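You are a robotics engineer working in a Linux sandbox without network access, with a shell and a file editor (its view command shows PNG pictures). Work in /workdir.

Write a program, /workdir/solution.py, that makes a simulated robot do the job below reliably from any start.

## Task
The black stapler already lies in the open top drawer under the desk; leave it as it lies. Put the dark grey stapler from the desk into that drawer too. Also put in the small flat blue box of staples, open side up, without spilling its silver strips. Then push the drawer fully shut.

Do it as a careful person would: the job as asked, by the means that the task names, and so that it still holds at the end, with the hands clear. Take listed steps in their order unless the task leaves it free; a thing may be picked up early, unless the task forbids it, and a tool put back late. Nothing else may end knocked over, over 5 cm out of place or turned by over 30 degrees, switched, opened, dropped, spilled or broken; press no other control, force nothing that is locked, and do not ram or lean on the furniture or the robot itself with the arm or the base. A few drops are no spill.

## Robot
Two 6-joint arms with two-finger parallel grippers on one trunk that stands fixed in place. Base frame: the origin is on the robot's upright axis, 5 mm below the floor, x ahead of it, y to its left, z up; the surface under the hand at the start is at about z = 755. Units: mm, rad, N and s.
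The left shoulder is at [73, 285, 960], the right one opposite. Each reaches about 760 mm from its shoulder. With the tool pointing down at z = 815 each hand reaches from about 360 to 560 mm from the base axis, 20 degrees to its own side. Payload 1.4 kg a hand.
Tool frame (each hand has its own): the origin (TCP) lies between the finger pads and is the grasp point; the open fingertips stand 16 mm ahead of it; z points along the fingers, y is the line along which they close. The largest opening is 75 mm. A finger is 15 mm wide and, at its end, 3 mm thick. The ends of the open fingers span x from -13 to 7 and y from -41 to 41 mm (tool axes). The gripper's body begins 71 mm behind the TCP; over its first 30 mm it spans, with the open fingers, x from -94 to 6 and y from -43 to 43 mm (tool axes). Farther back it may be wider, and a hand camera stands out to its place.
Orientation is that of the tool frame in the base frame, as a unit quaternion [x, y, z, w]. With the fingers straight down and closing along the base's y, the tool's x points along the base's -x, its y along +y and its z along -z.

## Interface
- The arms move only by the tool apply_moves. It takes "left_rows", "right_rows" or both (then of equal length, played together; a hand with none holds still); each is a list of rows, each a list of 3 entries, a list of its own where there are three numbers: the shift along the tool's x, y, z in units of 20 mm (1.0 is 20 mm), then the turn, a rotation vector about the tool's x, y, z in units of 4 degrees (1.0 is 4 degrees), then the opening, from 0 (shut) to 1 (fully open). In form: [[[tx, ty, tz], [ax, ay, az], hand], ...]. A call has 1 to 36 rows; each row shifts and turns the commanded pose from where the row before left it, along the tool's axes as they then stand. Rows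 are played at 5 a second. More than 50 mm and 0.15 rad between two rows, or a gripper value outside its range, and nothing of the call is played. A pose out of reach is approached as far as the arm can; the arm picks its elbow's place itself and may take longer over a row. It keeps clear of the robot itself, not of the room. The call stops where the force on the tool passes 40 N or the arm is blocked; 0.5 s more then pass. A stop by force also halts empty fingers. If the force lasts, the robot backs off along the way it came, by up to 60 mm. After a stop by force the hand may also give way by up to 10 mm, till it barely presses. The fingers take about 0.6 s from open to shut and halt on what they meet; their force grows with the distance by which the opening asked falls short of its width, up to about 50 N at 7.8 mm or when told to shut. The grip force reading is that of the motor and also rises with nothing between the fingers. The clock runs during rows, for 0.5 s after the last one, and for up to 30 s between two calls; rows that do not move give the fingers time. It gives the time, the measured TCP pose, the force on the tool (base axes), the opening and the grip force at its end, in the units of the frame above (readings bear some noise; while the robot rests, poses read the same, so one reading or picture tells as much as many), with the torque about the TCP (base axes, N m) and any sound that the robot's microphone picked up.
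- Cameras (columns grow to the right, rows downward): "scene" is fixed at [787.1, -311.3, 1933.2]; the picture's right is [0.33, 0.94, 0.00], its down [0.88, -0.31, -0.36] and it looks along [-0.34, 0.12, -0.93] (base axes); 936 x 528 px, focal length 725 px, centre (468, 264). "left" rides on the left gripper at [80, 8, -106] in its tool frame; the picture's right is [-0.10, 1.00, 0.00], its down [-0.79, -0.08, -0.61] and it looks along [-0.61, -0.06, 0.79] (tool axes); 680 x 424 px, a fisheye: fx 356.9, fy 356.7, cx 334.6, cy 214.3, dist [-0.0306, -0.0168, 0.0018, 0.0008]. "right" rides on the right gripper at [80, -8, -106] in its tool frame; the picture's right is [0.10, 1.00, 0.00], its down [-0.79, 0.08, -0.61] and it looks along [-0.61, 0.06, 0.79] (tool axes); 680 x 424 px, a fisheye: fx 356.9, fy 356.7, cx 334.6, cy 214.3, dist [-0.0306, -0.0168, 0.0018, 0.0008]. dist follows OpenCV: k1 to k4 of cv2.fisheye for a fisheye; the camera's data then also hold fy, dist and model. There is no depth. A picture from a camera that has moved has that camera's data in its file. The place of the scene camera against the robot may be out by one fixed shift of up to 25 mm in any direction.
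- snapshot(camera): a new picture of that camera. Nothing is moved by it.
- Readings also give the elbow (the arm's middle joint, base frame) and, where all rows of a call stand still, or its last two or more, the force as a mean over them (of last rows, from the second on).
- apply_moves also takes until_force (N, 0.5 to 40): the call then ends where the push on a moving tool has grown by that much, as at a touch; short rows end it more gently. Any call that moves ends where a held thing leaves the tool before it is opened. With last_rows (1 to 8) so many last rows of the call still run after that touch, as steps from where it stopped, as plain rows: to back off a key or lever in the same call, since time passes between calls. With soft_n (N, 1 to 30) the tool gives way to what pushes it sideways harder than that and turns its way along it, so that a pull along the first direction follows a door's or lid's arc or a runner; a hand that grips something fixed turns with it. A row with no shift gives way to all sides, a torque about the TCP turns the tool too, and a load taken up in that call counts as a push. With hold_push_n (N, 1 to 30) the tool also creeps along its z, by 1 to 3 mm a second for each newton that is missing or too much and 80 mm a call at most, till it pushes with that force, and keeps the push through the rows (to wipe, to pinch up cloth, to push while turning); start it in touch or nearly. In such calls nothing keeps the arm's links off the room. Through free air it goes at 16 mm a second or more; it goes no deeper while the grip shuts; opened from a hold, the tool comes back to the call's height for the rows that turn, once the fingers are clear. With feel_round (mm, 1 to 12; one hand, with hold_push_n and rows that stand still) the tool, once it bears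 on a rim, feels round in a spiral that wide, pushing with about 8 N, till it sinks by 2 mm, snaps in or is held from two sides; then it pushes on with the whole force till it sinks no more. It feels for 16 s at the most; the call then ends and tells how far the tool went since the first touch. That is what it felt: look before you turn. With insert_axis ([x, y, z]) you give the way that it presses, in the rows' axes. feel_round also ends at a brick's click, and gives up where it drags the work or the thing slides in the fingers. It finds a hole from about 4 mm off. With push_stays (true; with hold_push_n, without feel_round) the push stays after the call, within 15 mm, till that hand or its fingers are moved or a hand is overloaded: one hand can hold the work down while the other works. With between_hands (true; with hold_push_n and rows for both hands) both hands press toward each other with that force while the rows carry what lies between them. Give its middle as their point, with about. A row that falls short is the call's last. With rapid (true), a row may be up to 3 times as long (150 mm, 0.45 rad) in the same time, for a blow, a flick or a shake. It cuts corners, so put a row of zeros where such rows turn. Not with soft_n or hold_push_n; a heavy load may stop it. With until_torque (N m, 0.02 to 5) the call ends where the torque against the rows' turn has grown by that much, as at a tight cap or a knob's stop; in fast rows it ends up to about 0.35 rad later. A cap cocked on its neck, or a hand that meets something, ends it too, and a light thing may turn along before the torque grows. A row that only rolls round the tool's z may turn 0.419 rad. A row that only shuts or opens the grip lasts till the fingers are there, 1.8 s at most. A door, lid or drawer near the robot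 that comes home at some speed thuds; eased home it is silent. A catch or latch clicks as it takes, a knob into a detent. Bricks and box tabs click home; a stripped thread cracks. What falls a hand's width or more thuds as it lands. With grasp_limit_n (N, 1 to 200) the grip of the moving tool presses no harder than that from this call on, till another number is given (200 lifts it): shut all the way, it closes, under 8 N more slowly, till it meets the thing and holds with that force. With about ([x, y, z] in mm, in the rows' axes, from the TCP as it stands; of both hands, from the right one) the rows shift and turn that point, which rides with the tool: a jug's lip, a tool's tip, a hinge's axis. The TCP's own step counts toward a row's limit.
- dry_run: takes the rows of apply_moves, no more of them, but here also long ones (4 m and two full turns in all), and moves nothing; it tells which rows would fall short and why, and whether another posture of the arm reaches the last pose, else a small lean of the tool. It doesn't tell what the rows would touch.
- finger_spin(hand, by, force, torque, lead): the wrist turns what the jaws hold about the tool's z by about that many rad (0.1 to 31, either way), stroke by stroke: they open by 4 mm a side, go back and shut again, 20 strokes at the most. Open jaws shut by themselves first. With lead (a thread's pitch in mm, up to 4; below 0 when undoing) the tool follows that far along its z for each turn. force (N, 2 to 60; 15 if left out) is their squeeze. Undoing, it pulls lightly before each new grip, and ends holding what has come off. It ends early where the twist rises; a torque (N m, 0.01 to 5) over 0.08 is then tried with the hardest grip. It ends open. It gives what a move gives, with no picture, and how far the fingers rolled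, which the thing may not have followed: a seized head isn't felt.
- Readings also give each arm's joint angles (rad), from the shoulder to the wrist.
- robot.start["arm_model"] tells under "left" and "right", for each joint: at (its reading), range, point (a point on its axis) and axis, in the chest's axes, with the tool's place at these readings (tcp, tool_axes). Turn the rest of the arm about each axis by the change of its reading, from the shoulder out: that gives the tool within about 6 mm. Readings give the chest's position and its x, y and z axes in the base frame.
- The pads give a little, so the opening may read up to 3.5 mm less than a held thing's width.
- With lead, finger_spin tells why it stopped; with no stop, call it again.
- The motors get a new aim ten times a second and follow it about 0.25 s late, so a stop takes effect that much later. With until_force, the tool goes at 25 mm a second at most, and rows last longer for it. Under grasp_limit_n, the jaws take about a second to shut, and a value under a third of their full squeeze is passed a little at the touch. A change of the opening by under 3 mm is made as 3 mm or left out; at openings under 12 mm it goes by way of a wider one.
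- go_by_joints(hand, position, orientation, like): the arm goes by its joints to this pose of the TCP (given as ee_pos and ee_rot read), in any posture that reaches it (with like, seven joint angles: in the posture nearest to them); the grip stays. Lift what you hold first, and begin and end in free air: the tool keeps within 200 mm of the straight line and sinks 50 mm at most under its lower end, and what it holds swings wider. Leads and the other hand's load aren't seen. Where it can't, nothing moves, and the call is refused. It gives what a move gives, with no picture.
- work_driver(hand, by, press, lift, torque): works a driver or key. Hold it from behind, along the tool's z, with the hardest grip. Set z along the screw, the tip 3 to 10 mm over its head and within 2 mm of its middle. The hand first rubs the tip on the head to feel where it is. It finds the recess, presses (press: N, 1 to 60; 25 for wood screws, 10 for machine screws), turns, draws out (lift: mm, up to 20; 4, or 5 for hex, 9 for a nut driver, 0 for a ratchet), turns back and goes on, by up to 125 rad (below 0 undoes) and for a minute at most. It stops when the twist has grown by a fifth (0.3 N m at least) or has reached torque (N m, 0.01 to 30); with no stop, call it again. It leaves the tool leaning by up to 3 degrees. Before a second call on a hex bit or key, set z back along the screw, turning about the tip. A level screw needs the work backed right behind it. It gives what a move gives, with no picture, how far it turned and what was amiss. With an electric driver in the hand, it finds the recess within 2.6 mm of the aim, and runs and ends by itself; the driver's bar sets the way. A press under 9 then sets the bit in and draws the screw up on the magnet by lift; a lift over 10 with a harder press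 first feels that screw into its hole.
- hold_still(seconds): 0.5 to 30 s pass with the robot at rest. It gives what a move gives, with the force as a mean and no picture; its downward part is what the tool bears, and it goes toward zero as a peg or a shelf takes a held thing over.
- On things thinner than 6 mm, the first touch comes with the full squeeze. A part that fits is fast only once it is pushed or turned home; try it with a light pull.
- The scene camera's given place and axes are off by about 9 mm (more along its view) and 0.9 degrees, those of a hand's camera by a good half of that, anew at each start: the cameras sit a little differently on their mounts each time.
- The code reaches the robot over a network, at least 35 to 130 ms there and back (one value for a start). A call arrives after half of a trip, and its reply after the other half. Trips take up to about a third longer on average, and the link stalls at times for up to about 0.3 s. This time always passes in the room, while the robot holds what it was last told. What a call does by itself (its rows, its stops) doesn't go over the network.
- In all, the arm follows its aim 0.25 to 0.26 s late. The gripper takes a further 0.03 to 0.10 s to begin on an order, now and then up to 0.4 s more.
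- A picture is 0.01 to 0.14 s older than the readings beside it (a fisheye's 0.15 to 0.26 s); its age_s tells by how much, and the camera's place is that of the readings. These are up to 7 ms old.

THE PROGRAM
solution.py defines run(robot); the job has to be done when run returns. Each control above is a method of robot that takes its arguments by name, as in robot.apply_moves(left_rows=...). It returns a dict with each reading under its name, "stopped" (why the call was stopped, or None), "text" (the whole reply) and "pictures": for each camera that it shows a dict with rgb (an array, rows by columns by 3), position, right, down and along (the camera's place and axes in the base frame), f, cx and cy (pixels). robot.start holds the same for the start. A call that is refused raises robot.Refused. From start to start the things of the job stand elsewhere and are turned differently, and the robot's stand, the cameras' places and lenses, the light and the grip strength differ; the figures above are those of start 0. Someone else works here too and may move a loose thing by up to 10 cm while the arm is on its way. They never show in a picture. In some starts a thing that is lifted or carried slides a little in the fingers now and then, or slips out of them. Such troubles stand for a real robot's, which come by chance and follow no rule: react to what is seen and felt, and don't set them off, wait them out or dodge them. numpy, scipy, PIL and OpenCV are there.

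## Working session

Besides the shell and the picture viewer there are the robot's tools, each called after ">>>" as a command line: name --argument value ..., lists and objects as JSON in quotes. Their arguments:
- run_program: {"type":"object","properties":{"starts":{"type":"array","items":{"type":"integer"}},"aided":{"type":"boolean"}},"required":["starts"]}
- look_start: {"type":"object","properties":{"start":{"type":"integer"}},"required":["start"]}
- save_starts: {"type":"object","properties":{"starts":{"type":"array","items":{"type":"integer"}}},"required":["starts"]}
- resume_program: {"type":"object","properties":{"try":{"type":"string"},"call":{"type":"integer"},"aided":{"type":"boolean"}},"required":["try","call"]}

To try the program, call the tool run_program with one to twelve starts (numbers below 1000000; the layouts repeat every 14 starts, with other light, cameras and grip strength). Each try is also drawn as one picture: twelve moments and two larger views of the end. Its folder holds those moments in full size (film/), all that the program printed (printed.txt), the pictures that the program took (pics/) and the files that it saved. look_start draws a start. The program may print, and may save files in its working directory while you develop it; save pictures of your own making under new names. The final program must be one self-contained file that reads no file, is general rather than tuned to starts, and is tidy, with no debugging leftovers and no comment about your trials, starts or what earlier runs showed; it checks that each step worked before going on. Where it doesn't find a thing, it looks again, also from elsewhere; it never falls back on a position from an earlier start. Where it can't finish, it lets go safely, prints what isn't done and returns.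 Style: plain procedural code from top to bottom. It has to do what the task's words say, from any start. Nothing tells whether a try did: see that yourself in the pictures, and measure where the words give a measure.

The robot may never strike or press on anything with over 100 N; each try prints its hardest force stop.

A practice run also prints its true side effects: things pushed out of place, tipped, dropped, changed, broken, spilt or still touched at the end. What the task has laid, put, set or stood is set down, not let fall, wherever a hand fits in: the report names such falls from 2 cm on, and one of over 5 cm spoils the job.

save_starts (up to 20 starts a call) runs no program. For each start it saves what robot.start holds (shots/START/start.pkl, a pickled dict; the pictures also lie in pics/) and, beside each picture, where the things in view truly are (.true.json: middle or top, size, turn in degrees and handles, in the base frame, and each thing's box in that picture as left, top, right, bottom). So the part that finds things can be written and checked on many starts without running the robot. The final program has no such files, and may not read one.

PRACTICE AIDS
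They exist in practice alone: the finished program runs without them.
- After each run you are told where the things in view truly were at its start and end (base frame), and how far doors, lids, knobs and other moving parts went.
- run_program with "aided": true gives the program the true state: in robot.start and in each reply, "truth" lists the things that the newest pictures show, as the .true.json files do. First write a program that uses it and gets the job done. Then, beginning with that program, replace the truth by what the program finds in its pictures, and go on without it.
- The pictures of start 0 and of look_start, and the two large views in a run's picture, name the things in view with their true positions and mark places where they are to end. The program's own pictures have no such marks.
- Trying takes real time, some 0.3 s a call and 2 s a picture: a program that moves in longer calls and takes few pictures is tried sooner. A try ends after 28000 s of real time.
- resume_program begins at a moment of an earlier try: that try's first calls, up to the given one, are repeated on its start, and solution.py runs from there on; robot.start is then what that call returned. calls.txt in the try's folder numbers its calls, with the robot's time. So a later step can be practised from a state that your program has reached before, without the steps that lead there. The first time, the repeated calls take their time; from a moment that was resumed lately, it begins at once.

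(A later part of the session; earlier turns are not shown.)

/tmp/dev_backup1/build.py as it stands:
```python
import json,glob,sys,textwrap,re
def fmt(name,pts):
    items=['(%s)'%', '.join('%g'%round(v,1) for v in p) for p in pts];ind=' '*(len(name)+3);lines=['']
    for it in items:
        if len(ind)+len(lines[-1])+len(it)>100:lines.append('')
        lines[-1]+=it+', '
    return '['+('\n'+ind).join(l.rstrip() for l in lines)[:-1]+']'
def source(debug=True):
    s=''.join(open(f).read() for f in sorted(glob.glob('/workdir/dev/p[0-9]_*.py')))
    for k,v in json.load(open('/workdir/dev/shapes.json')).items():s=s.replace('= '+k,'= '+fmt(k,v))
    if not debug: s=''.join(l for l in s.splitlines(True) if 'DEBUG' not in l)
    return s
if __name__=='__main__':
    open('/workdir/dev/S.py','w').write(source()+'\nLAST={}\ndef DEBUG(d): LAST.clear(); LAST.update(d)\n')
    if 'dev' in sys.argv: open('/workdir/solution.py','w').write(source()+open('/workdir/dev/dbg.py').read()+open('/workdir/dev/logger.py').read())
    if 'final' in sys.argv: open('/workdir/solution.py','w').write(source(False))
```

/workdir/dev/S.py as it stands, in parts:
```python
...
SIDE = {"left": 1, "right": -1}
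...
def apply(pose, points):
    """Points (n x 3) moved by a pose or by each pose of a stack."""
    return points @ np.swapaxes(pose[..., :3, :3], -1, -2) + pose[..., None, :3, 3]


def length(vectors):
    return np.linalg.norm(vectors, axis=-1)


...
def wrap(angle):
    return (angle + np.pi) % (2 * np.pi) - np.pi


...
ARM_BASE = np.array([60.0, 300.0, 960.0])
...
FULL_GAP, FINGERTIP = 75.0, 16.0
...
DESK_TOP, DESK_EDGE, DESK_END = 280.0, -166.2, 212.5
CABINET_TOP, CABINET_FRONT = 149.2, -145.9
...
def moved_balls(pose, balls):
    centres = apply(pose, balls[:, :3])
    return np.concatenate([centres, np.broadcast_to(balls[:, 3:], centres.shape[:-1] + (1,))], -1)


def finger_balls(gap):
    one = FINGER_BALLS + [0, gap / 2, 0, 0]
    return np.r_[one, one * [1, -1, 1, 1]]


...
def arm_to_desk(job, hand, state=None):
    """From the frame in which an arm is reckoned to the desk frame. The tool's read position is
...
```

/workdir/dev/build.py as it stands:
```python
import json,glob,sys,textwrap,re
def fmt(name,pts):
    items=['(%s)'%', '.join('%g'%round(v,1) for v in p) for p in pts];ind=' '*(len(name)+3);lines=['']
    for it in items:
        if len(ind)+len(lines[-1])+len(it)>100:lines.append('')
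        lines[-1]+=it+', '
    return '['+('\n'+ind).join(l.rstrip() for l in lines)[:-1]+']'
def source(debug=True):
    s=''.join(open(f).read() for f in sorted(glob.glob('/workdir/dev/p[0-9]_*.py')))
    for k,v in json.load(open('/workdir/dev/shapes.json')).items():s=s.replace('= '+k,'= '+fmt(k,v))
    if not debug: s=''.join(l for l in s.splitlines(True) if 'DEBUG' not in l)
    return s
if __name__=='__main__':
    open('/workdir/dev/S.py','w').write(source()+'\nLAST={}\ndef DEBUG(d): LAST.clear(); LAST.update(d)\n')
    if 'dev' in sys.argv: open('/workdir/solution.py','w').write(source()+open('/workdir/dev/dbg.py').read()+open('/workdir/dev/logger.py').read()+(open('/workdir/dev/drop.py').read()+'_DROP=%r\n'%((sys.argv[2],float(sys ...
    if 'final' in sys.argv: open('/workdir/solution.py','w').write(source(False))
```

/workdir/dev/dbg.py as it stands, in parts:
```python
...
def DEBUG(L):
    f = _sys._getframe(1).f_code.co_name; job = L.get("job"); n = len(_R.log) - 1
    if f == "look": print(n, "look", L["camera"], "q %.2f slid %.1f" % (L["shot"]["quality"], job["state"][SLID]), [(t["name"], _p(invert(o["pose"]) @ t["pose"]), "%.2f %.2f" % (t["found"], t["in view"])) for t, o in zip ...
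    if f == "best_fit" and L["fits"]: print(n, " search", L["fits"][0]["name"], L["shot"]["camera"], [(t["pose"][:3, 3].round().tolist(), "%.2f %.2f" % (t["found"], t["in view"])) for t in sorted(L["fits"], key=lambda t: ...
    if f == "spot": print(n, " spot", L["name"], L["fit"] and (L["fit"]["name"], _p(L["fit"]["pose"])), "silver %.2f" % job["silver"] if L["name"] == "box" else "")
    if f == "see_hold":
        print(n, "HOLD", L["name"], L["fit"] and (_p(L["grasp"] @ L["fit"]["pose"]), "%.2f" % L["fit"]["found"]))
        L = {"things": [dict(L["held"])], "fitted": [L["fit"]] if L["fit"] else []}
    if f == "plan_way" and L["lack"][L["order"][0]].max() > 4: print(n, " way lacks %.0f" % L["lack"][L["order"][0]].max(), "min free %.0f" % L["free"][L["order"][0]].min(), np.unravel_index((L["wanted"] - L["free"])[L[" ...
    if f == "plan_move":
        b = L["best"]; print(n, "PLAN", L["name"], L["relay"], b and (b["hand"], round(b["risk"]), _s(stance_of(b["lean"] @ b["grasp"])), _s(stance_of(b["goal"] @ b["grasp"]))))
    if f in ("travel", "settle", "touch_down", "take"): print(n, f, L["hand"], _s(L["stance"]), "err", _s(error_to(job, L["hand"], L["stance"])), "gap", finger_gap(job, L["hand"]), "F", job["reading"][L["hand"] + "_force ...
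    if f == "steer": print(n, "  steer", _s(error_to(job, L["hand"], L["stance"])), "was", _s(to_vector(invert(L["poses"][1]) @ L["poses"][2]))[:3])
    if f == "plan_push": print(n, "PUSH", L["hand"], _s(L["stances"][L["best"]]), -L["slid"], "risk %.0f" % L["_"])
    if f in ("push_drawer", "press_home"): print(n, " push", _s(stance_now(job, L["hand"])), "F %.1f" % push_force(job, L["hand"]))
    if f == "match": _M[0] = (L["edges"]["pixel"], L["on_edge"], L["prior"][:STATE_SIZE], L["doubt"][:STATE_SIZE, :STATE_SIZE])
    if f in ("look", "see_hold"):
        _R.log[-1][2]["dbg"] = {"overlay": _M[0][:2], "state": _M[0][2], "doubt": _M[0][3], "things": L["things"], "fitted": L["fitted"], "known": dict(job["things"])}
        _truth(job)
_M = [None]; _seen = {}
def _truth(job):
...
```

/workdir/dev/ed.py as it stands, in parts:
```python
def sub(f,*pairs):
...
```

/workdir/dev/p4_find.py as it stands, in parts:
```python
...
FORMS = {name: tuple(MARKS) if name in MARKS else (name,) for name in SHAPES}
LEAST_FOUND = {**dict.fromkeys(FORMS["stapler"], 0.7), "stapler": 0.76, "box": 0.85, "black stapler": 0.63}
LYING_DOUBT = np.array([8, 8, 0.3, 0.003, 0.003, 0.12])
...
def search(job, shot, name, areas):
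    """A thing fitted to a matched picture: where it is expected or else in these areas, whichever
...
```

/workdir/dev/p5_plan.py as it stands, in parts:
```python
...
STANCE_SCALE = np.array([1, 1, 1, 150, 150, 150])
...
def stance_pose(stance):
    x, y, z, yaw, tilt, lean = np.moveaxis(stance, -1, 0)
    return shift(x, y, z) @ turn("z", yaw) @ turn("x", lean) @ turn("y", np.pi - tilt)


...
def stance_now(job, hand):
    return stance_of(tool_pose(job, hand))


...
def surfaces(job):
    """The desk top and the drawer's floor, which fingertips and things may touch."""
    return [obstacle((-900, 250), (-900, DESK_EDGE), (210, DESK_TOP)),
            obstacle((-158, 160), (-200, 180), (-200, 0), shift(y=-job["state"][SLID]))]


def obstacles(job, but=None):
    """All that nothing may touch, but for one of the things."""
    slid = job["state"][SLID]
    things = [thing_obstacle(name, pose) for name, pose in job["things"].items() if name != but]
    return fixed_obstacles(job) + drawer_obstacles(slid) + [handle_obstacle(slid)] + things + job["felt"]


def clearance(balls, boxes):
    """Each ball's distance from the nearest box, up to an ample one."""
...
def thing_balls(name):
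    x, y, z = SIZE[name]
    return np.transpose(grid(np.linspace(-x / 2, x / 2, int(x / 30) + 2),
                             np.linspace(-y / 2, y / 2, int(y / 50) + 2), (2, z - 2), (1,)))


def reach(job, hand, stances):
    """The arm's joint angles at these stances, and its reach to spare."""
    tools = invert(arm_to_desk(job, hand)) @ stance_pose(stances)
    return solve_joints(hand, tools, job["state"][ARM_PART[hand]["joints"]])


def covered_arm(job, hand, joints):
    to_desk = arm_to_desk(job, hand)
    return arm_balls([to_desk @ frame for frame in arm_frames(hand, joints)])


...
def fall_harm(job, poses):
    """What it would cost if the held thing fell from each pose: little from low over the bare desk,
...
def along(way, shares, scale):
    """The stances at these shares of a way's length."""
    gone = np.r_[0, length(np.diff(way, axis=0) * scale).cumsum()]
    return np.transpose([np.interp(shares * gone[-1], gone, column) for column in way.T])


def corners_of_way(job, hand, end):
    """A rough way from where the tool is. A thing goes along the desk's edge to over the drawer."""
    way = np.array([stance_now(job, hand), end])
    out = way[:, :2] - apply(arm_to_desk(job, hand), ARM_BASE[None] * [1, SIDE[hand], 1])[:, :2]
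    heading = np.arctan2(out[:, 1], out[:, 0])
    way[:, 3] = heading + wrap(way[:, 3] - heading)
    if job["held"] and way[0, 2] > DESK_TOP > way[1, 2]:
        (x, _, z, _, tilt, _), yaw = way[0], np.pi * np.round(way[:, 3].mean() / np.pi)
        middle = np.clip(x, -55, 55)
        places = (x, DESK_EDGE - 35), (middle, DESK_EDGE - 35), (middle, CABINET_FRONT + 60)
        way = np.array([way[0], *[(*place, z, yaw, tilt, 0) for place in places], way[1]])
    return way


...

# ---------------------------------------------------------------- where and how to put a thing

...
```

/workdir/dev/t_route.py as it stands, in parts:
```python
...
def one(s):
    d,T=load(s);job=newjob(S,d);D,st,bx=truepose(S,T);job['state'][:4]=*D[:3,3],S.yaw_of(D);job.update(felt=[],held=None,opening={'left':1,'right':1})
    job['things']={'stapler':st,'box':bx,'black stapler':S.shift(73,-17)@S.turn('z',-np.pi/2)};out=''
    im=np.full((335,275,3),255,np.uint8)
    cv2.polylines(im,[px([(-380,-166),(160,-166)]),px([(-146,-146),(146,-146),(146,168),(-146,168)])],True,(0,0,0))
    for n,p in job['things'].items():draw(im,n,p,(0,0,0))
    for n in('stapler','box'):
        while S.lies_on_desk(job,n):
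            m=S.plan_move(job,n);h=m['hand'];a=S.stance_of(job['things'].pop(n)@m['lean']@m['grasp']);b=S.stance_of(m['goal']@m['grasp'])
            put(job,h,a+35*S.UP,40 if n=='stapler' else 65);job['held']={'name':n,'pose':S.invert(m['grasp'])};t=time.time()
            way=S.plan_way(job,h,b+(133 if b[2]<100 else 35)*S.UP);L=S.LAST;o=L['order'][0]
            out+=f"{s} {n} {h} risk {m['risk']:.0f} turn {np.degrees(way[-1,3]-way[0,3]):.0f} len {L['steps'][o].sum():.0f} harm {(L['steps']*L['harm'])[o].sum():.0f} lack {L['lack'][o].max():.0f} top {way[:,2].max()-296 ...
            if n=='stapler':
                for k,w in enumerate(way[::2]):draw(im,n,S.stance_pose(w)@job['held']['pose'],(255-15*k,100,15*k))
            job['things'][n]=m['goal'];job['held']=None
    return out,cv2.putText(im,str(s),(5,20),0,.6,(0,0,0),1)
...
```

View /workdir/dev/v.png

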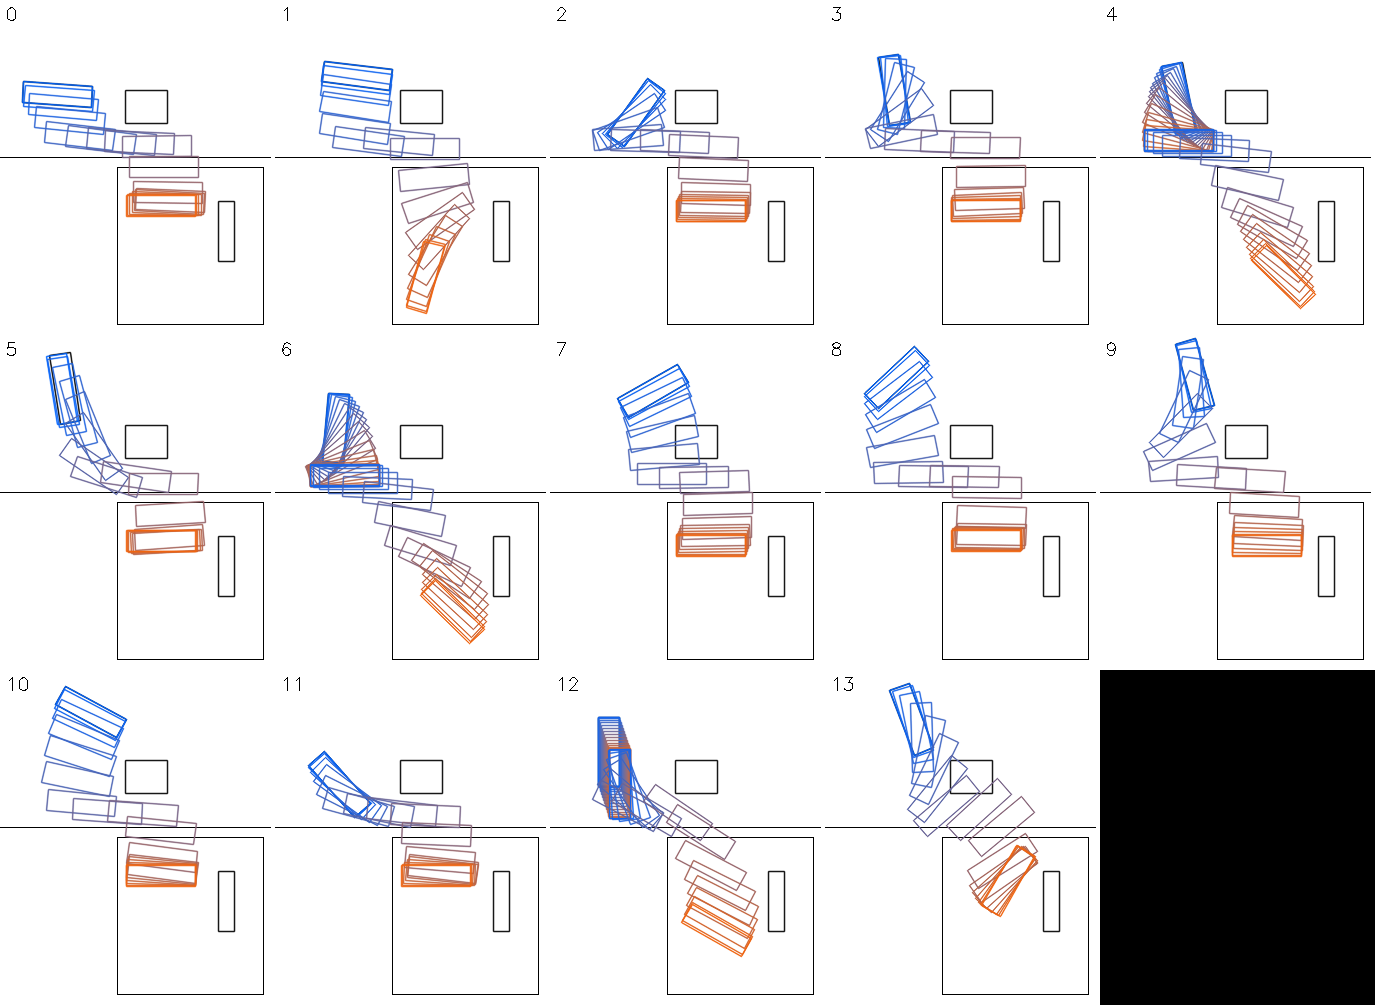

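```bash
cd /workdir/dev && python3 - <<'E'
from ed import sub
sub('p5_plan.py',
('def corners_of_way','# ---------------------------------------------------------------- where and how'),
'''def way_costs(job, hand, ways):
    """What each way costs by its length, its lack of clearance and the harm of a fall."""
    held, tools = job["held"], stance_pose(ways)
    own = finger_balls(job["reading"][hand + "_finger_gap"] if held else FULL_GAP * job["opening"][hand])
    if held:
        own = np.r_[own, moved_balls(held["pose"], thing_balls(held["name"]))]
    joints, spare = reach(job, hand, ways)
    balls = np.concatenate([covered_arm(job, hand, joints), moved_balls(tools, own)], -2)
    free = np.concatenate([clearance(balls, obstacles(job) + surfaces(job)), 3 * spare[..., None]], -1)
    steps = length(np.diff(ways, axis=1, prepend=ways[:, :1]) * STANCE_SCALE)
    gone = steps.cumsum(1)[..., None]
    wanted = np.minimum(free[:, :1] + gone / 4, free[:, -1:] + (gone[:, -1:] - gone) / 4)
    lack = np.maximum(np.minimum(wanted, 32) - free, 0).max(-1)
    harm = fall_harm(job, tools @ held["pose"]) if held else 0
    DEBUG(locals())
    return (steps * (1 + lack / 4 + harm)).sum(1) + 30 * lack.max(1)


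def bend_way(job, hand, corners, spread):
    """Smooths a rough way and bends it by a random search. Gives its cost and its stances."""
    shares = (1 - np.cos(np.linspace(0, np.pi, 33))) / 2
    line, waves = along(np.array(corners), shares, STANCE_SCALE), np.sin(np.pi * np.outer(shares, (1, 2, 3)))
    line[1:-1] = (line[:-2] + line[1:-1] + line[2:]) / 3
    random = np.random.default_rng(0)
    best = mean = np.zeros((3, 6))
    spread = np.outer([1, 0.6, 0.3], spread)
    for _ in range(10):
        bends = np.r_[[best, mean], mean + spread * random.standard_normal((70, 3, 6))]
        costs = way_costs(job, hand, line + waves @ bends)
        good = bends[np.argsort(costs)[:9]]
        best, mean, spread = good[0], good.mean(0), (spread + 2 * good.std(0)) / 3
        if costs.min() < 1.02 * length((line[-1] - line[0]) * STANCE_SCALE) + 1:
            break
    return costs.min(), line + waves @ best


def plan_way(job, hand, end):
    """A way of stances from where the tool is. A thing may go along the desk's edge to the drawer."""
    ends = np.array([stance_now(job, hand), end])
    out = ends[:, :2] - apply(arm_to_desk(job, hand), ARM_BASE[None] * [1, SIDE[hand], 1])[:, :2]
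    heading = np.arctan2(out[:, 1], out[:, 0])
    ends[:, 3] = heading + wrap(ends[:, 3] - heading)
    choices = [bend_way(job, hand, ends, [60, 60, 70, 0.3, 0 if job["held"] else 0.15, 0])]
    if job["held"] and ends[0, 2] > DESK_TOP > ends[1, 2]:
        (x, _, z, _, tilt, _), yaw = ends[0], np.pi * np.round(ends[:, 3].mean() / np.pi)
        middle = np.clip(x, -55, 55)
        places = (x, DESK_EDGE - 35), (middle, DESK_EDGE - 35), (middle, CABINET_FRONT + 60)
        corners = [ends[0], *[(*place, z + 5, yaw, tilt, 0) for place in places], ends[1]]
        choices.append(bend_way(job, hand, corners, [20, 20, 25, 0.2, 0, 0]))
    way = min(choices, key=lambda choice: choice[0])[1]
    DEBUG(locals())
    return way


''')
sub('dbg.py',('    if f == "plan_way"','    if f == "plan_move"'),
'''    if f == "way_costs": _W.update(L)
    if f == "plan_way":
        way_costs(job, L["hand"], L["way"][None])
        if _W["lack"].max() > 4: print(n, " way lacks %.0f" % _W["lack"].max(), "min free %.0f" % _W["free"].min(), [int(v) for v in np.unravel_index((np.minimum(_W["wanted"], 32) - _W["free"])[0].argmax(), _W["free"].shape[1:])])
''','_M = [None];','_M = [None]; _W = {};')
sub('t_route.py',"L=S.LAST;o=L['order'][0]","S.way_costs(job,h,way[None]);L=S.LAST;o=0")
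sub('p4_find.py','"box": 0.85','"box": 0.9')
E
python3 build.py dev; OMP_NUM_THREADS=1 python3 t_route.py 1 6 9 13| sed 's/ right//g;s/stapler/S/g'
```

```text
1 S risk 39 turn -82 len 650 harm 583 lack 1 top 47 t 1.3 | 1 box risk 9 turn -0 len 371 harm 304 lack 0 top 35 t 1.3 | 
6 S risk 58 turn 85 len 245 harm 83 lack 0 top 35 t 0.6 | 6 S left risk 32 turn 45 len 494 harm 1373 lack 0 top 38 t 1.3 | 6 box risk 14 turn -0 len 383 harm 311 lack 0 top 35 t 1.3 | 
9 S risk 21 turn 106 len 750 harm 534 lack 0 top 59 t 1.4 | 9 box risk 7 turn 0 len 430 harm 332 lack 0 top 35 t 1.3 | 
13 S risk 26 turn 51 len 607 harm 1153 lack 1 top 48 t 1.3 | 13 box risk 7 turn -0 len 442 harm 354 lack 0 top 39 t 1.3 | 
```

>>> run_program --starts '[120,121,122,123,124,125,126,127,128,129,130,131]' --aided true

```text
start 120: the program ran to its end; ended at 161 s after 90 calls; force stops 0; side effects: none; picture: runs/015_start120/film.png
truly, at the start (base frame, mm): grey stapler middle [286.0, -449.0, 761.0], turned 47.0 degrees; top desk drawer top [520.0, -52.0, 465.0], turned -179.0 degrees; staple box middle [434.0, -319.0, 752.0], turned -179.0 degrees; top drawer middle [521.0, -38.0, 492.0], slid to 341.0 (shut 0.0, open 350.0); grey stapler lever middle [280.0, -444.0, 789.0], turned to -0.0 degrees (shut 0.0, open 10.0); staple strip middle [408.0, -321.0, 752.0], turned -176.0 degrees; grey stapler tray middle [277.0, -441.0, 772.0], slid to 0.2 (shut 0.0, open 82.0); grey stapler magazine middle [288.0, -451.0, 777.0], turned to 0.0 degrees (shut 0.0, open 6.0); staple strip middle [434.0, -320.0, 752.0], turned -179.0 degrees; staple strip middle [460.0, -318.0, 752.0], turned 178.0 degrees; drawer key middle [365.0, 129.0, 575.0], turned to 0.0 degrees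 (shut 0.0, open 90.0)
truly, at the end (base frame, mm): top drawer middle [524.0, -379.0, 492.0], slid to -0.0 (shut 0.0, open 350.0); desk lamp middle [130.0, -847.0, 973.0], turned -89.0 degrees
truly, parts that move: top drawer slides from 0 (shut) to 350 (open) mm: 341 at the start, -0 to 341 on the way, -0 at the end; grey stapler lever turns from 0 (shut) to 10 (open) degrees: -0 at the start, -0 to -0 on the way, -0 at the end; grey stapler tray slides from 0 (shut) to 82 (open) mm: 0.2 at the start, 0 to 0.2 on the way, 0 at the end; grey stapler magazine turns from 0 (shut) to 6 (open) degrees: 0 at the start, 0 to 0 on the way, 0 at the end; drawer key turns from 0 (shut) to 90 (open) degrees: 0 at the start, 0 to 0 on the way, 0 at the end; black stapler lever turns from 0 (shut) to 12 (open) degrees: -0 at the start, -0 to -0 on the way, -0 at the end; middle drawer slides from 0 (shut) to 350 (open) mm: 0 at the start, 0 to 0 on the way, 0 at the end; lock bar slides from 0 (shut) to 6 (open) mm: -0 at the start, -0 to -0 on the way, -0 at the end
Done: both things are in the drawer and it is shut. | cpu 35 s

start 121: the program ran to its end; ended at 358 s after 162 calls; force stops 0; side effects: none; picture: runs/015_start121/film.png
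truly, at the start (base frame, mm): grey stapler middle [301.0, -486.0, 772.0], turned -21.0 degrees; top desk drawer top [528.0, -105.0, 476.0], turned 175.0 degrees; staple box middle [415.0, -361.0, 763.0], turned 175.0 degrees; top drawer middle [530.0, -91.0, 503.0], slid to 341.0 (shut 0.0, open 350.0); staple strip middle [389.0, -361.0, 763.0], turned 178.0 degrees; grey stapler lever middle [304.0, -479.0, 800.0], turned to -0.0 degrees (shut 0.0, open 10.0); staple strip middle [415.0, -362.0, 763.0], turned 175.0 degrees; grey stapler tray middle [305.0, -476.0, 783.0], slid to 0.2 (shut 0.0, open 82.0); grey stapler magazine middle [300.0, -489.0, 788.0], turned to 0.0 degrees (shut 0.0, open 6.0); staple strip middle [441.0, -364.0, 763.0], turned 172.0 degrees; drawer key middle [392.0, 91.0, 585.0], turned to 0.0 degrees (shut 0.0, open 90.0)
truly, at the end (base frame, mm): top drawer middle [498.0, -431.0, 503.0], slid to -0.0 (shut 0.0, open 350.0); drawer key middle [361.0, -248.0, 585.0], turned to 0.0 degrees (shut 0.0, open 90.0)
truly, parts that move: top drawer slides from 0 (shut) to 350 (open) mm: 341 at the start, -0 to 341.5 on the way, -0 at the end; grey stapler lever turns from 0 (shut) to 10 (open) degrees: -0 at the start, -0 to -0 on the way, -0 at the end; grey stapler tray slides from 0 (shut) to 82 (open) mm: 0.2 at the start, 0.1 to 0.2 on the way, 0.1 at the end; grey stapler magazine turns from 0 (shut) to 6 (open) degrees: 0 at the start, 0 to 0 on the way, 0 at the end; drawer key turns from 0 (shut) to 90 (open) degrees: 0 at the start, 0 to 0 on the way, 0 at the end; black stapler lever turns from 0 (shut) to 12 (open) degrees: -0 at the start, -0 to -0 on the way, -0 at the end; middle drawer slides from 0 (shut) to 350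 (open) mm: 0 at the start, 0 to 0 on the way, 0 at the end; lock bar slides from 0 (shut) to 6 (open) mm: -0 at the start, -0 to -0 on the way, -0 at the end
Done: both things are in the drawer and it is shut. | cpu 164 s

start 122: the program ran to its end; ended at 163 s after 91 calls; force stops 0; side effects: none; picture: runs/015_start122/film.png
truly, at the start (base frame, mm): grey stapler middle [298.0, -465.0, 760.0], turned 115.0 degrees; top desk drawer top [518.0, -81.0, 464.0], turned 177.0 degrees; staple box middle [415.0, -342.0, 751.0], turned 177.0 degrees; top drawer middle [520.0, -67.0, 491.0], slid to 341.0 (shut 0.0, open 350.0); grey stapler lever middle [290.0, -468.0, 788.0], turned to -0.0 degrees (shut 0.0, open 10.0); staple strip middle [389.0, -342.0, 751.0], turned 180.0 degrees; grey stapler magazine middle [301.0, -464.0, 776.0], turned to 0.0 degrees (shut 0.0, open 6.0); staple strip middle [415.0, -343.0, 751.0], turned 177.0 degrees; grey stapler release button middle [361.0, -436.0, 760.0], slid to -0.0 (shut 0.0, open 3.0); staple strip middle [441.0, -343.0, 751.0], turned 174.0 degrees; drawer key middle [376.0, 110.0, 574.0], turned to 0.0 degrees (shut 0.0, open 90.0)
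truly, at the end (base frame, mm): top drawer middle [500.0, -408.0, 491.0], slid to -0.0 (shut 0.0, open 350.0); drawer key middle [356.0, -231.0, 574.0], turned to 0.0 degrees (shut 0.0, open 90.0)
truly, parts that move: top drawer slides from 0 (shut) to 350 (open) mm: 341 at the start, -0 to 341 on the way, -0 at the end; grey stapler lever turns from 0 (shut) to 10 (open) degrees: -0 at the start, -0 to -0 on the way, -0 at the end; grey stapler magazine turns from 0 (shut) to 6 (open) degrees: 0 at the start, 0 to 0 on the way, 0 at the end; grey stapler release button slides from 0 (shut) to 3 (open) mm: -0 at the start, -0 to -0 on the way, -0 at the end; drawer key turns from 0 (shut) to 90 (open) degrees: 0 at the start, 0 to 0 on the way, 0 at the end; grey stapler tray slides from 0 (shut) to 82 (open) mm: 0.2 at the start, 0 to 0.2 on the way, 0 at the end; desk lamp switch slides from 0 (shut) to 2 (open) mm: -0 at the start, -0 to -0 on the way, -0 at the end; black stapler lever turns from 0 (shut) to 12 (open) degrees: -0 at the start, -0 to -0 on the way, -0 at the end
Done: both things are in the drawer and it is shut. | cpu 36 s

start 123: the program ran to its end; ended at 159 s after 86 calls; force stops 0; side effects: none; picture: runs/015_start123/film.png
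truly, at the start (base frame, mm): grey stapler middle [281.0, -301.0, 770.0], turned 140.0 degrees; top desk drawer top [524.0, -42.0, 474.0], turned -178.0 degrees; staple box middle [445.0, -310.0, 761.0], turned -178.0 degrees; top drawer middle [525.0, -28.0, 501.0], slid to 341.0 (shut 0.0, open 350.0); grey stapler lever middle [276.0, -307.0, 798.0], turned to -0.0 degrees (shut 0.0, open 10.0); grey stapler magazine middle [283.0, -298.0, 786.0], turned to 0.0 degrees (shut 0.0, open 6.0); grey stapler tray middle [274.0, -310.0, 781.0], slid to 0.2 (shut 0.0, open 82.0); grey stapler release button middle [326.0, -247.0, 769.0], slid to -0.0 (shut 0.0, open 3.0); staple strip middle [419.0, -313.0, 761.0], turned -175.0 degrees; staple strip middle [445.0, -311.0, 761.0], turned -178.0 degrees; staple strip middle [471.0, -309.0, 761.0], turned 179.0 degrees; drawer key middle [365.0, 136.0, 583.0], turned to 0.0 degrees (shut 0.0, open 90.0)
truly, at the end (base frame, mm): top drawer middle [537.0, -369.0, 501.0], slid to -0.0 (shut 0.0, open 350.0); desk lamp middle [154.0, -846.0, 982.0], turned -88.0 degrees
truly, parts that move: top drawer slides from 0 (shut) to 350 (open) mm: 341 at the start, -0 to 341 on the way, -0 at the end; grey stapler lever turns from 0 (shut) to 10 (open) degrees: -0 at the start, -0 to -0 on the way, -0 at the end; grey stapler magazine turns from 0 (shut) to 6 (open) degrees: 0 at the start, 0 to 0 on the way, 0 at the end; grey stapler tray slides from 0 (shut) to 82 (open) mm: 0.2 at the start, 0 to 0.2 on the way, 0 at the end; grey stapler release button slides from 0 (shut) to 3 (open) mm: -0 at the start, -0 to -0 on the way, -0 at the end; drawer key turns from 0 (shut) to 90 (open) degrees: 0 at the start, 0 to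 0 on the way, 0 at the end; black stapler lever turns from 0 (shut) to 12 (open) degrees: -0 at the start, -0 to -0 on the way, -0 at the end; middle drawer slides from 0 (shut) to 350 (open) mm: 0 at the start, 0 to 0 on the way, 0 at the end
Done: both things are in the drawer and it is shut. | cpu 41 s

start 124: the program ran to its end; ended at 272 s after 146 calls; force stops 0; side effects: none; picture: runs/015_start124/film.png
truly, at the start (base frame, mm): grey stapler middle [456.0, -211.0, 757.0], turned -141.0 degrees; top desk drawer top [458.0, 200.0, 461.0], turned -141.0 degrees; staple box middle [558.0, -61.0, 748.0], turned -141.0 degrees; top drawer middle [450.0, 211.0, 488.0], slid to 341.0 (shut 0.0, open 350.0); invoice top sheet middle [299.0, -643.0, 741.0], its own corners [[283.0, -516.0, 741.0], [173.0, -616.0, 742.0], [315.0, -771.0, 741.0], [424.0, -671.0, 742.0]], 100% lying open; invoice bottom sheet middle [294.0, -644.0, 741.0], its own corners [[274.0, -517.0, 741.0], [168.0, -619.0, 741.0], [313.0, -771.0, 741.0], [420.0, -668.0, 741.0]], 100% lying open; grey stapler lever middle [461.0, -217.0, 785.0], turned to -0.0 degrees (shut 0.0, open 10.0); grey stapler release button middle [412.0, -157.0, 756.0], slid to -0.0 (shut 0.0, open 3.0); drawer key middle [224.0, 244.0, 570.0], turned to 0.0 degrees (shut 0.0, open 90.0); staple strip middle [578.0, -45.0, 748.0], turned -144.0 degrees; staple strip middle [559.0, -62.0, 748.0], turned -141.0 degrees; staple strip middle [540.0, -79.0, 748.0], turned -138.0 degrees; order form top sheet middle [149.0, -760.0, 741.0], its own corners [[148.0, -632.0, 742.0], [28.0, -717.0, 741.0], [149.0, -889.0, 741.0], [270.0, -803.0, 741.0]], 100% lying open; order form bottom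 sheet middle [144.0, -760.0, 741.0], its own corners [[140.0, -632.0, 741.0], [22.0, -721.0, 741.0], [148.0, -889.0, 741.0], [266.0, -800.0, 741.0]], 100% lying open
truly, at the end (base frame, mm): top drawer middle [666.0, -52.0, 488.0], slid to -0.0 (shut 0.0, open 350.0); invoice top sheet middle [299.0, -643.0, 741.0], its own corners [[283.0, -516.0, 741.0], [173.0, -616.0, 742.0], [315.0, -771.0, 741.0], [424.0, -671.0, 742.0]], 100% lying open; invoice bottom sheet middle [294.0, -644.0, 741.0], its own corners [[274.0, -517.0, 741.0], [168.0, -619.0, 741.0], [313.0, -771.0, 741.0], [420.0, -668.0, 741.0]], 100% lying open; order form top sheet middle [149.0, -760.0, 741.0], its own corners [[148.0, -632.0, 742.0], [28.0, -717.0, 741.0], [149.0, -889.0, 741.0], [270.0, -803.0, 741.0]], 100% lying open; order form bottom sheet middle [144.0, -760.0, 741.0], its own corners [[140.0, -632.0, 741.0], [22.0, -721.0, 741.0], [148.0, -889.0, 741.0], [266.0, -800.0, 741.0]], 100% lying open
truly, parts that move: top drawer slides from 0 (shut) to 350 (open) mm: 341 at the start, -0 to 341 on the way, -0 at the end; grey stapler lever turns from 0 (shut) to 10 (open) degrees: -0 at the start, -0 to -0 on the way, -0 at the end; grey stapler release button slides from 0 (shut) to 3 (open) mm: -0 at the start, -0 to -0 on the way, -0 at the end; drawer key turns from 0 (shut) to 90 (open) degrees: 0 at the start, 0 to 0 on the way, 0 at the end; lock bar slides from 0 (shut) to 6 (open) mm: -0 at the start, -0 to -0 on the way, -0 at the end; black stapler lever turns from 0 (shut) to 12 (open) degrees: -0 at the start, -0 to -0 on the way, -0 at the end; black stapler tray slides from 0 (shut) to 82 (open) mm: 0.2 at the start, 0.2 to 0.2 on the way, 0.2 at the end;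 black stapler release button slides from 0 (shut) to 3 (open) mm: -0 at the start, -0 to -0 on the way, -0 at the end
Done: both things are in the drawer and it is shut. | cpu 71 s

start 125: the program ran to its end; ended at 200 s after 88 calls; force stops 0; side effects: none; picture: runs/015_start125/film.png
truly, at the start (base frame, mm): grey stapler middle [228.0, -417.0, 773.0], turned 156.0 degrees; top desk drawer top [455.0, -47.0, 477.0], turned 177.0 degrees; staple box middle [352.0, -308.0, 764.0], turned 177.0 degrees; top drawer middle [456.0, -33.0, 503.0], slid to 341.0 (shut 0.0, open 350.0); staple strip middle [326.0, -308.0, 764.0], turned 180.0 degrees; staple strip middle [352.0, -309.0, 764.0], turned 177.0 degrees; grey stapler release button middle [257.0, -353.0, 772.0], slid to -0.0 (shut 0.0, open 3.0); staple strip middle [378.0, -309.0, 764.0], turned 174.0 degrees; grey stapler lever middle [225.0, -424.0, 801.0], turned to -0.0 degrees (shut 0.0, open 10.0); drawer key middle [312.0, 144.0, 586.0], turned to 0.0 degrees (shut 0.0, open 90.0)
truly, at the end (base frame, mm): top drawer middle [438.0, -373.0, 503.0], slid to -0.0 (shut 0.0, open 350.0); white box lid middle [443.0, -853.0, 941.0], turned 177.0 degrees; drawer key middle [293.0, -197.0, 586.0], turned to 0.0 degrees (shut 0.0, open 90.0)
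truly, parts that move: top drawer slides from 0 (shut) to 350 (open) mm: 341 at the start, -0 to 341 on the way, -0 at the end; grey stapler release button slides from 0 (shut) to 3 (open) mm: -0 at the start, -0 to -0 on the way, -0 at the end; grey stapler lever turns from 0 (shut) to 10 (open) degrees: -0 at the start, -0 to -0 on the way, -0 at the end; drawer key turns from 0 (shut) to 90 (open) degrees: 0 at the start, 0 to 0 on the way, 0 at the end; grey stapler tray slides from 0 (shut) to 82 (open) mm: 0.2 at the start, 0 to 0.2 on the way, 0 at the end; black stapler lever turns from 0 (shut) to 12 (open) degrees: -0 at the start, -0 to -0 on the way, -0 at the end; middle drawer slides from 0 (shut) to 350 (open) mm: 0 at the start, 0 to 0 on the way, 0 at the end; lock bar slides from 0 (shut) to 6 (open) mm: -0 at the start, -0 to -0 on the way, -0 at the end
Done: both things are in the drawer and it is shut. | cpu 75 s

start 126: the program ran to its end; ended at 177 s after 91 calls; force stops 0; side effects: none; picture: runs/015_start126/film.png
truly, at the start (base frame, mm): grey stapler middle [236.0, -370.0, 767.0], turned 89.0 degrees; top desk drawer top [525.0, -103.0, 471.0], turned 175.0 degrees; staple box middle [415.0, -361.0, 758.0], turned 175.0 degrees; top drawer middle [527.0, -90.0, 498.0], slid to 341.0 (shut 0.0, open 350.0); grey stapler lever middle [228.0, -370.0, 795.0], turned to -0.0 degrees (shut 0.0, open 10.0); grey stapler magazine middle [240.0, -370.0, 783.0], turned to 0.0 degrees (shut 0.0, open 6.0); grey stapler release button middle [306.0, -371.0, 766.0], slid to -0.0 (shut 0.0, open 3.0); grey stapler tray middle [225.0, -370.0, 778.0], slid to 0.2 (shut 0.0, open 82.0); staple strip middle [389.0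, -361.0, 758.0], turned 178.0 degrees; staple strip middle [415.0, -362.0, 758.0], turned 175.0 degrees; staple strip middle [441.0, -363.0, 758.0], turned 172.0 degrees; drawer key middle [388.0, 91.0, 580.0], turned to 0.0 degrees (shut 0.0, open 90.0)
truly, at the end (base frame, mm): top drawer middle [498.0, -430.0, 498.0], slid to -0.0 (shut 0.0, open 350.0); drawer key middle [359.0, -248.0, 580.0], turned to 0.0 degrees (shut 0.0, open 90.0)
truly, parts that move: top drawer slides from 0 (shut) to 350 (open) mm: 341 at the start, -0 to 341 on the way, -0 at the end; grey stapler lever turns from 0 (shut) to 10 (open) degrees: -0 at the start, -0 to -0 on the way, -0 at the end; grey stapler magazine turns from 0 (shut) to 6 (open) degrees: 0 at the start, 0 to 0 on the way, 0 at the end; grey stapler release button slides from 0 (shut) to 3 (open) mm: -0 at the start, -0 to -0 on the way, -0 at the end; grey stapler tray slides from 0 (shut) to 82 (open) mm: 0.2 at the start, 0 to 0.2 on the way, 0 at the end; drawer key turns from 0 (shut) to 90 (open) degrees: 0 at the start, 0 to 0 on the way, 0 at the end; black stapler lever turns from 0 (shut) to 12 (open) degrees: -0 at the start, -0 to -0 on the way, -0 at the end; black stapler release button slides from 0 (shut) to 3 (open) mm: -0 at the start, -0 to -0 on the way, -0 at the end
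Not done: not all strips of staples show in the box. | cpu 47 s

start 127: the program ran to its end; ended at 237 s after 121 calls; force stops 0; side effects: none; picture: runs/015_start127/film.png
truly, at the start (base frame, mm): grey stapler middle [278.0, -373.0, 760.0], turned 93.0 degrees; top desk drawer top [518.0, -62.0, 464.0], turned 176.0 degrees; staple box middle [411.0, -320.0, 751.0], turned 176.0 degrees; top drawer middle [520.0, -48.0, 491.0], slid to 341.0 (shut 0.0, open 350.0); grey stapler lever middle [271.0, -373.0, 788.0], turned to -0.0 degrees (shut 0.0, open 10.0); grey stapler magazine middle [282.0, -372.0, 776.0], turned to 0.0 degrees (shut 0.0, open 6.0); grey stapler tray middle [267.0, -373.0, 771.0], slid to 0.2 (shut 0.0, open 82.0); grey stapler release button middle [348.0, -369.0, 759.0], slid to -0.0 (shut 0.0, open 3.0); staple strip middle [385.0, -320.0, 751.0], turned 179.0 degrees; staple strip middle [411.0, -321.0, 751.0], turned 176.0 degrees; staple strip middle [437.0, -322.0, 751.0], turned 173.0 degrees; drawer key middle [379.0, 132.0, 573.0], turned to 0.0 degrees (shut 0.0, open 90.0)
truly, at the end (base frame, mm): top drawer middle [495.0, -388.0, 491.0], slid to -0.0 (shut 0.0, open 350.0); desk lamp middle [63.0, -821.0, 972.0], turned -94.0 degrees
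truly, parts that move: top drawer slides from 0 (shut) to 350 (open) mm: 341 at the start, -0 to 341 on the way, -0 at the end; grey stapler lever turns from 0 (shut) to 10 (open) degrees: -0 at the start, -0 to -0 on the way, -0 at the end; grey stapler magazine turns from 0 (shut) to 6 (open) degrees: 0 at the start, 0 to 0 on the way, 0 at the end; grey stapler tray slides from 0 (shut) to 82 (open) mm: 0.2 at the start, 0 to 0.2 on the way, 0 at the end; grey stapler release button slides from 0 (shut) to 3 (open) mm: -0 at the start, -0 to -0 on the way, -0 at the end; drawer key turns from 0 (shut) to 90 (open) degrees: 0 at the start, 0 to 0 on the way, 0 at the end; black stapler lever turns from 0 (shut) to 12 (open) degrees: -0 at the start, -0 to -0 on the way, -0 at the end; black stapler magazine turns from 0 (shut) to 8 (open) degrees: 0 at the start, 0 to 0 on the way, 0 at the end
Done: both things are in the drawer and it is shut. | cpu 79 s

start 128: the program ran to its end; ended at 152 s after 83 calls; force stops 0; side effects: none; picture: runs/015_start128/film.png
truly, at the start (base frame, mm): grey stapler middle [297.0, -283.0, 770.0], turned 39.0 degrees; top desk drawer top [489.0, -17.0, 474.0], turned -176.0 degrees; staple box middle [418.0, -288.0, 761.0], turned -176.0 degrees; top drawer middle [489.0, -3.0, 501.0], slid to 341.0 (shut 0.0, open 350.0); grey stapler lever middle [292.0, -277.0, 798.0], turned to -0.0 degrees (shut 0.0, open 10.0); staple strip middle [392.0, -291.0, 761.0], turned -173.0 degrees; staple strip middle [418.0, -289.0, 761.0], turned -176.0 degrees; grey stapler tray middle [290.0, -274.0, 781.0], slid to 0.2 (shut 0.0, open 82.0); staple strip middle [444.0, -286.0, 761.0], turned -179.0 degrees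; drawer key middle [325.0, 156.0, 583.0], turned to 0.0 degrees (shut 0.0, open 90.0)
truly, at the end (base frame, mm): top drawer middle [510.0, -343.0, 501.0], slid to -0.0 (shut 0.0, open 350.0); desk lamp middle [141.0, -831.0, 982.0], turned -86.0 degrees
truly, parts that move: top drawer slides from 0 (shut) to 350 (open) mm: 341 at the start, -0 to 341 on the way, -0 at the end; grey stapler lever turns from 0 (shut) to 10 (open) degrees: -0 at the start, -0 to -0 on the way, -0 at the end; grey stapler tray slides from 0 (shut) to 82 (open) mm: 0.2 at the start, 0 to 0.2 on the way, 0 at the end; drawer key turns from 0 (shut) to 90 (open) degrees: 0 at the start, 0 to 0 on the way, 0 at the end; black stapler lever turns from 0 (shut) to 12 (open) degrees: -0 at the start, -0 to -0 on the way, -0 at the end; black stapler tray slides from 0 (shut) to 82 (open) mm: 0.2 at the start, 0.2 to 0.2 on the way, 0.2 at the end; black stapler magazine turns from 0 (shut) to 8 (open) degrees: 0 at the start, 0 to 0 on the way, 0 at the end; middle drawer slides from 0 (shut) to 350 (open) mm: 0 at the start, 0 to 0 on the way, 0 at the end
Done: both things are in the drawer and it is shut. | cpu 39 s

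start 129: the program ran to its end; ended at 171 s after 93 calls; force stops 0; side effects: none; picture: runs/015_start129/film.png
truly, at the start (base frame, mm): grey stapler middle [286.0, -376.0, 762.0], turned -11.0 degrees; top desk drawer top [534.0, -81.0, 466.0], turned 179.0 degrees; staple box middle [440.0, -345.0, 753.0], turned 179.0 degrees; top drawer middle [535.0, -67.0, 493.0], slid to 341.0 (shut 0.0, open 350.0); grey stapler lever middle [288.0, -369.0, 790.0], turned to -0.0 degrees (shut 0.0, open 10.0); grey stapler tray middle [289.0, -365.0, 773.0], slid to 0.2 (shut 0.0, open 82.0); staple strip middle [414.0, -346.0, 753.0], turned -178.0 degrees; staple strip middle [440.0, -346.0, 753.0], turned 179.0 degrees; staple strip middle [466.0, -345.0, 753.0], turned 176.0 degrees; drawer key middle [385.0, 105.0, 575.0], turned to 0.0 degrees (shut 0.0, open 90.0)
truly, at the end (base frame, mm): top drawer middle [528.0, -408.0, 493.0], slid to -0.0 (shut 0.0, open 350.0); drawer key middle [377.0, -236.0, 575.0], turned to 0.0 degrees (shut 0.0, open 90.0)
truly, parts that move: top drawer slides from 0 (shut) to 350 (open) mm: 341 at the start, -0 to 341 on the way, -0 at the end; grey stapler lever turns from 0 (shut) to 10 (open) degrees: -0 at the start, -0 to -0 on the way, -0 at the end; grey stapler tray slides from 0 (shut) to 82 (open) mm: 0.2 at the start, 0 to 0.2 on the way, 0 at the end; drawer key turns from 0 (shut) to 90 (open) degrees: 0 at the start, 0 to 0 on the way, 0 at the end; black stapler lever turns from 0 (shut) to 12 (open) degrees: -0 at the start, -0 to -0 on the way, -0 at the end; black stapler tray slides from 0 (shut) to 82 (open) mm: 0.2 at the start, 0.2 to 0.2 on the way, 0.2 at the end;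 black stapler magazine turns from 0 (shut) to 8 (open) degrees: 0 at the start, 0 to 0 on the way, 0 at the end; middle drawer slides from 0 (shut) to 350 (open) mm: 0 at the start, 0 to 0 on the way, 0 at the end
Done: both things are in the drawer and it is shut. | cpu 35 s

start 130: the program ran to its end; ended at 268 s after 142 calls; force stops 0; side effects: none; picture: runs/015_start130/film.png
truly, at the start (base frame, mm): grey stapler middle [297.0, -256.0, 768.0], turned -8.0 degrees; top desk drawer top [502.0, 41.0, 472.0], turned -176.0 degrees; staple box middle [431.0, -230.0, 759.0], turned -176.0 degrees; top drawer middle [503.0, 55.0, 498.0], slid to 341.0 (shut 0.0, open 350.0); grey stapler lever middle [298.0, -248.0, 795.0], turned to -0.0 degrees (shut 0.0, open 10.0); grey stapler tray middle [299.0, -244.0, 778.0], slid to 0.2 (shut 0.0, open 82.0); staple strip middle [405.0, -233.0, 759.0], turned -173.0 degrees; staple strip middle [431.0, -231.0, 759.0], turned -176.0 degrees; staple strip middle [457.0, -228.0, 759.0], turned -179.0 degrees; drawer key middle [339.0, 214.0, 581.0], turned to 0.0 degrees (shut 0.0, open 90.0)
truly, at the end (base frame, mm): top drawer middle [524.0, -285.0, 498.0], slid to -0.0 (shut 0.0, open 350.0); desk lamp middle [155.0, -773.0, 979.0], turned -86.0 degrees; desk lamp switch middle [229.0, -815.0, 773.0], slid to -0.0 (shut 0.0, open 2.0); desk lamp plug middle [361.0, -875.0, 922.0], turned -176.0 degrees; white box lid middle [584.0, -761.0, 936.0], turned -176.0 degrees; desk lamp cord middle [355.0, -839.0, 795.0]
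truly, parts that move: top drawer slides from 0 (shut) to 350 (open) mm: 341 at the start, -0 to 341 on the way, -0 at the end; grey stapler lever turns from 0 (shut) to 10 (open) degrees: -0 at the start, -0 to -0 on the way, -0 at the end; grey stapler tray slides from 0 (shut) to 82 (open) mm: 0.2 at the start, 0.1 to 0.2 on the way, 0.1 at the end; drawer key turns from 0 (shut) to 90 (open) degrees: 0 at the start, 0 to 0 on the way, 0 at the end; grey stapler release button slides from 0 (shut) to 3 (open) mm: -0 at the start, -0 to -0 on the way, -0 at the end; black stapler lever turns from 0 (shut) to 12 (open) degrees: -0 at the start, -0 to -0 on the way, -0 at the end; black stapler tray slides from 0 (shut) to 82 (open) mm: 0.2 at the start, 0.2 to 0.2 on the way, 0.2 at the end; black stapler magazine turns from 0 (shut) to 8 (open) degrees: 0 at the start, 0 to 0 on the way, 0 at the end
Done: both things are in the drawer and it is shut. | cpu 84 s

start 131: the program ran to its end; ended at 242 s after 87 calls; force stops 0; side effects: none; picture: runs/015_start131/film.png
truly, at the start (base frame, mm): grey stapler middle [219.0, -373.0, 765.0], turned 172.0 degrees; top desk drawer top [463.0, 4.0, 469.0], turned -179.0 degrees; staple box middle [379.0, -263.0, 756.0], turned -179.0 degrees; top drawer middle [464.0, 18.0, 496.0], slid to 341.0 (shut 0.0, open 350.0); staple strip middle [353.0, -266.0, 756.0], turned -176.0 degrees; staple strip middle [379.0, -264.0, 756.0], turned -179.0 degrees; staple strip middle [405.0, -263.0, 756.0], turned 178.0 degrees; grey stapler release button middle [229.0, -304.0, 764.0], slid to -0.0 (shut 0.0, open 3.0); grey stapler lever middle [218.0, -380.0, 793.0], turned to -0.0 degrees (shut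 0.0, open 10.0); drawer key middle [307.0, 184.0, 578.0], turned to 0.0 degrees (shut 0.0, open 90.0)
truly, at the end (base frame, mm): top drawer middle [469.0, -323.0, 496.0], slid to -0.0 (shut 0.0, open 350.0); desk lamp middle [78.0, -793.0, 977.0], turned -89.0 degrees; white box lid middle [507.0, -801.0, 933.0], turned -179.0 degrees; white storage box middle [507.0, -801.0, 849.0], turned -179.0 degrees
truly, parts that move: top drawer slides from 0 (shut) to 350 (open) mm: 341 at the start, -0 to 341 on the way, -0 at the end; grey stapler release button slides from 0 (shut) to 3 (open) mm: -0 at the start, -0 to -0 on the way, -0 at the end; grey stapler lever turns from 0 (shut) to 10 (open) degrees: -0 at the start, -0 to -0 on the way, -0 at the end; drawer key turns from 0 (shut) to 90 (open) degrees: 0 at the start, 0 to 0 on the way, 0 at the end; grey stapler tray slides from 0 (shut) to 82 (open) mm: 0.2 at the start, 0 to 0.2 on the way, 0.1 at the end; black stapler lever turns from 0 (shut) to 12 (open) degrees: -0 at the start, -0 to -0 on the way, -0 at the end; middle drawer slides from 0 (shut) to 350 (open) mm: 0 at the start, 0 to 0 on the way, 0 at the end; lock bar slides from 0 (shut) to 6 (open) mm: -0 at the start, -0 to -0 on the way, -0 at the end
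Done: both things are in the drawer and it is shut. | cpu 120 s
```

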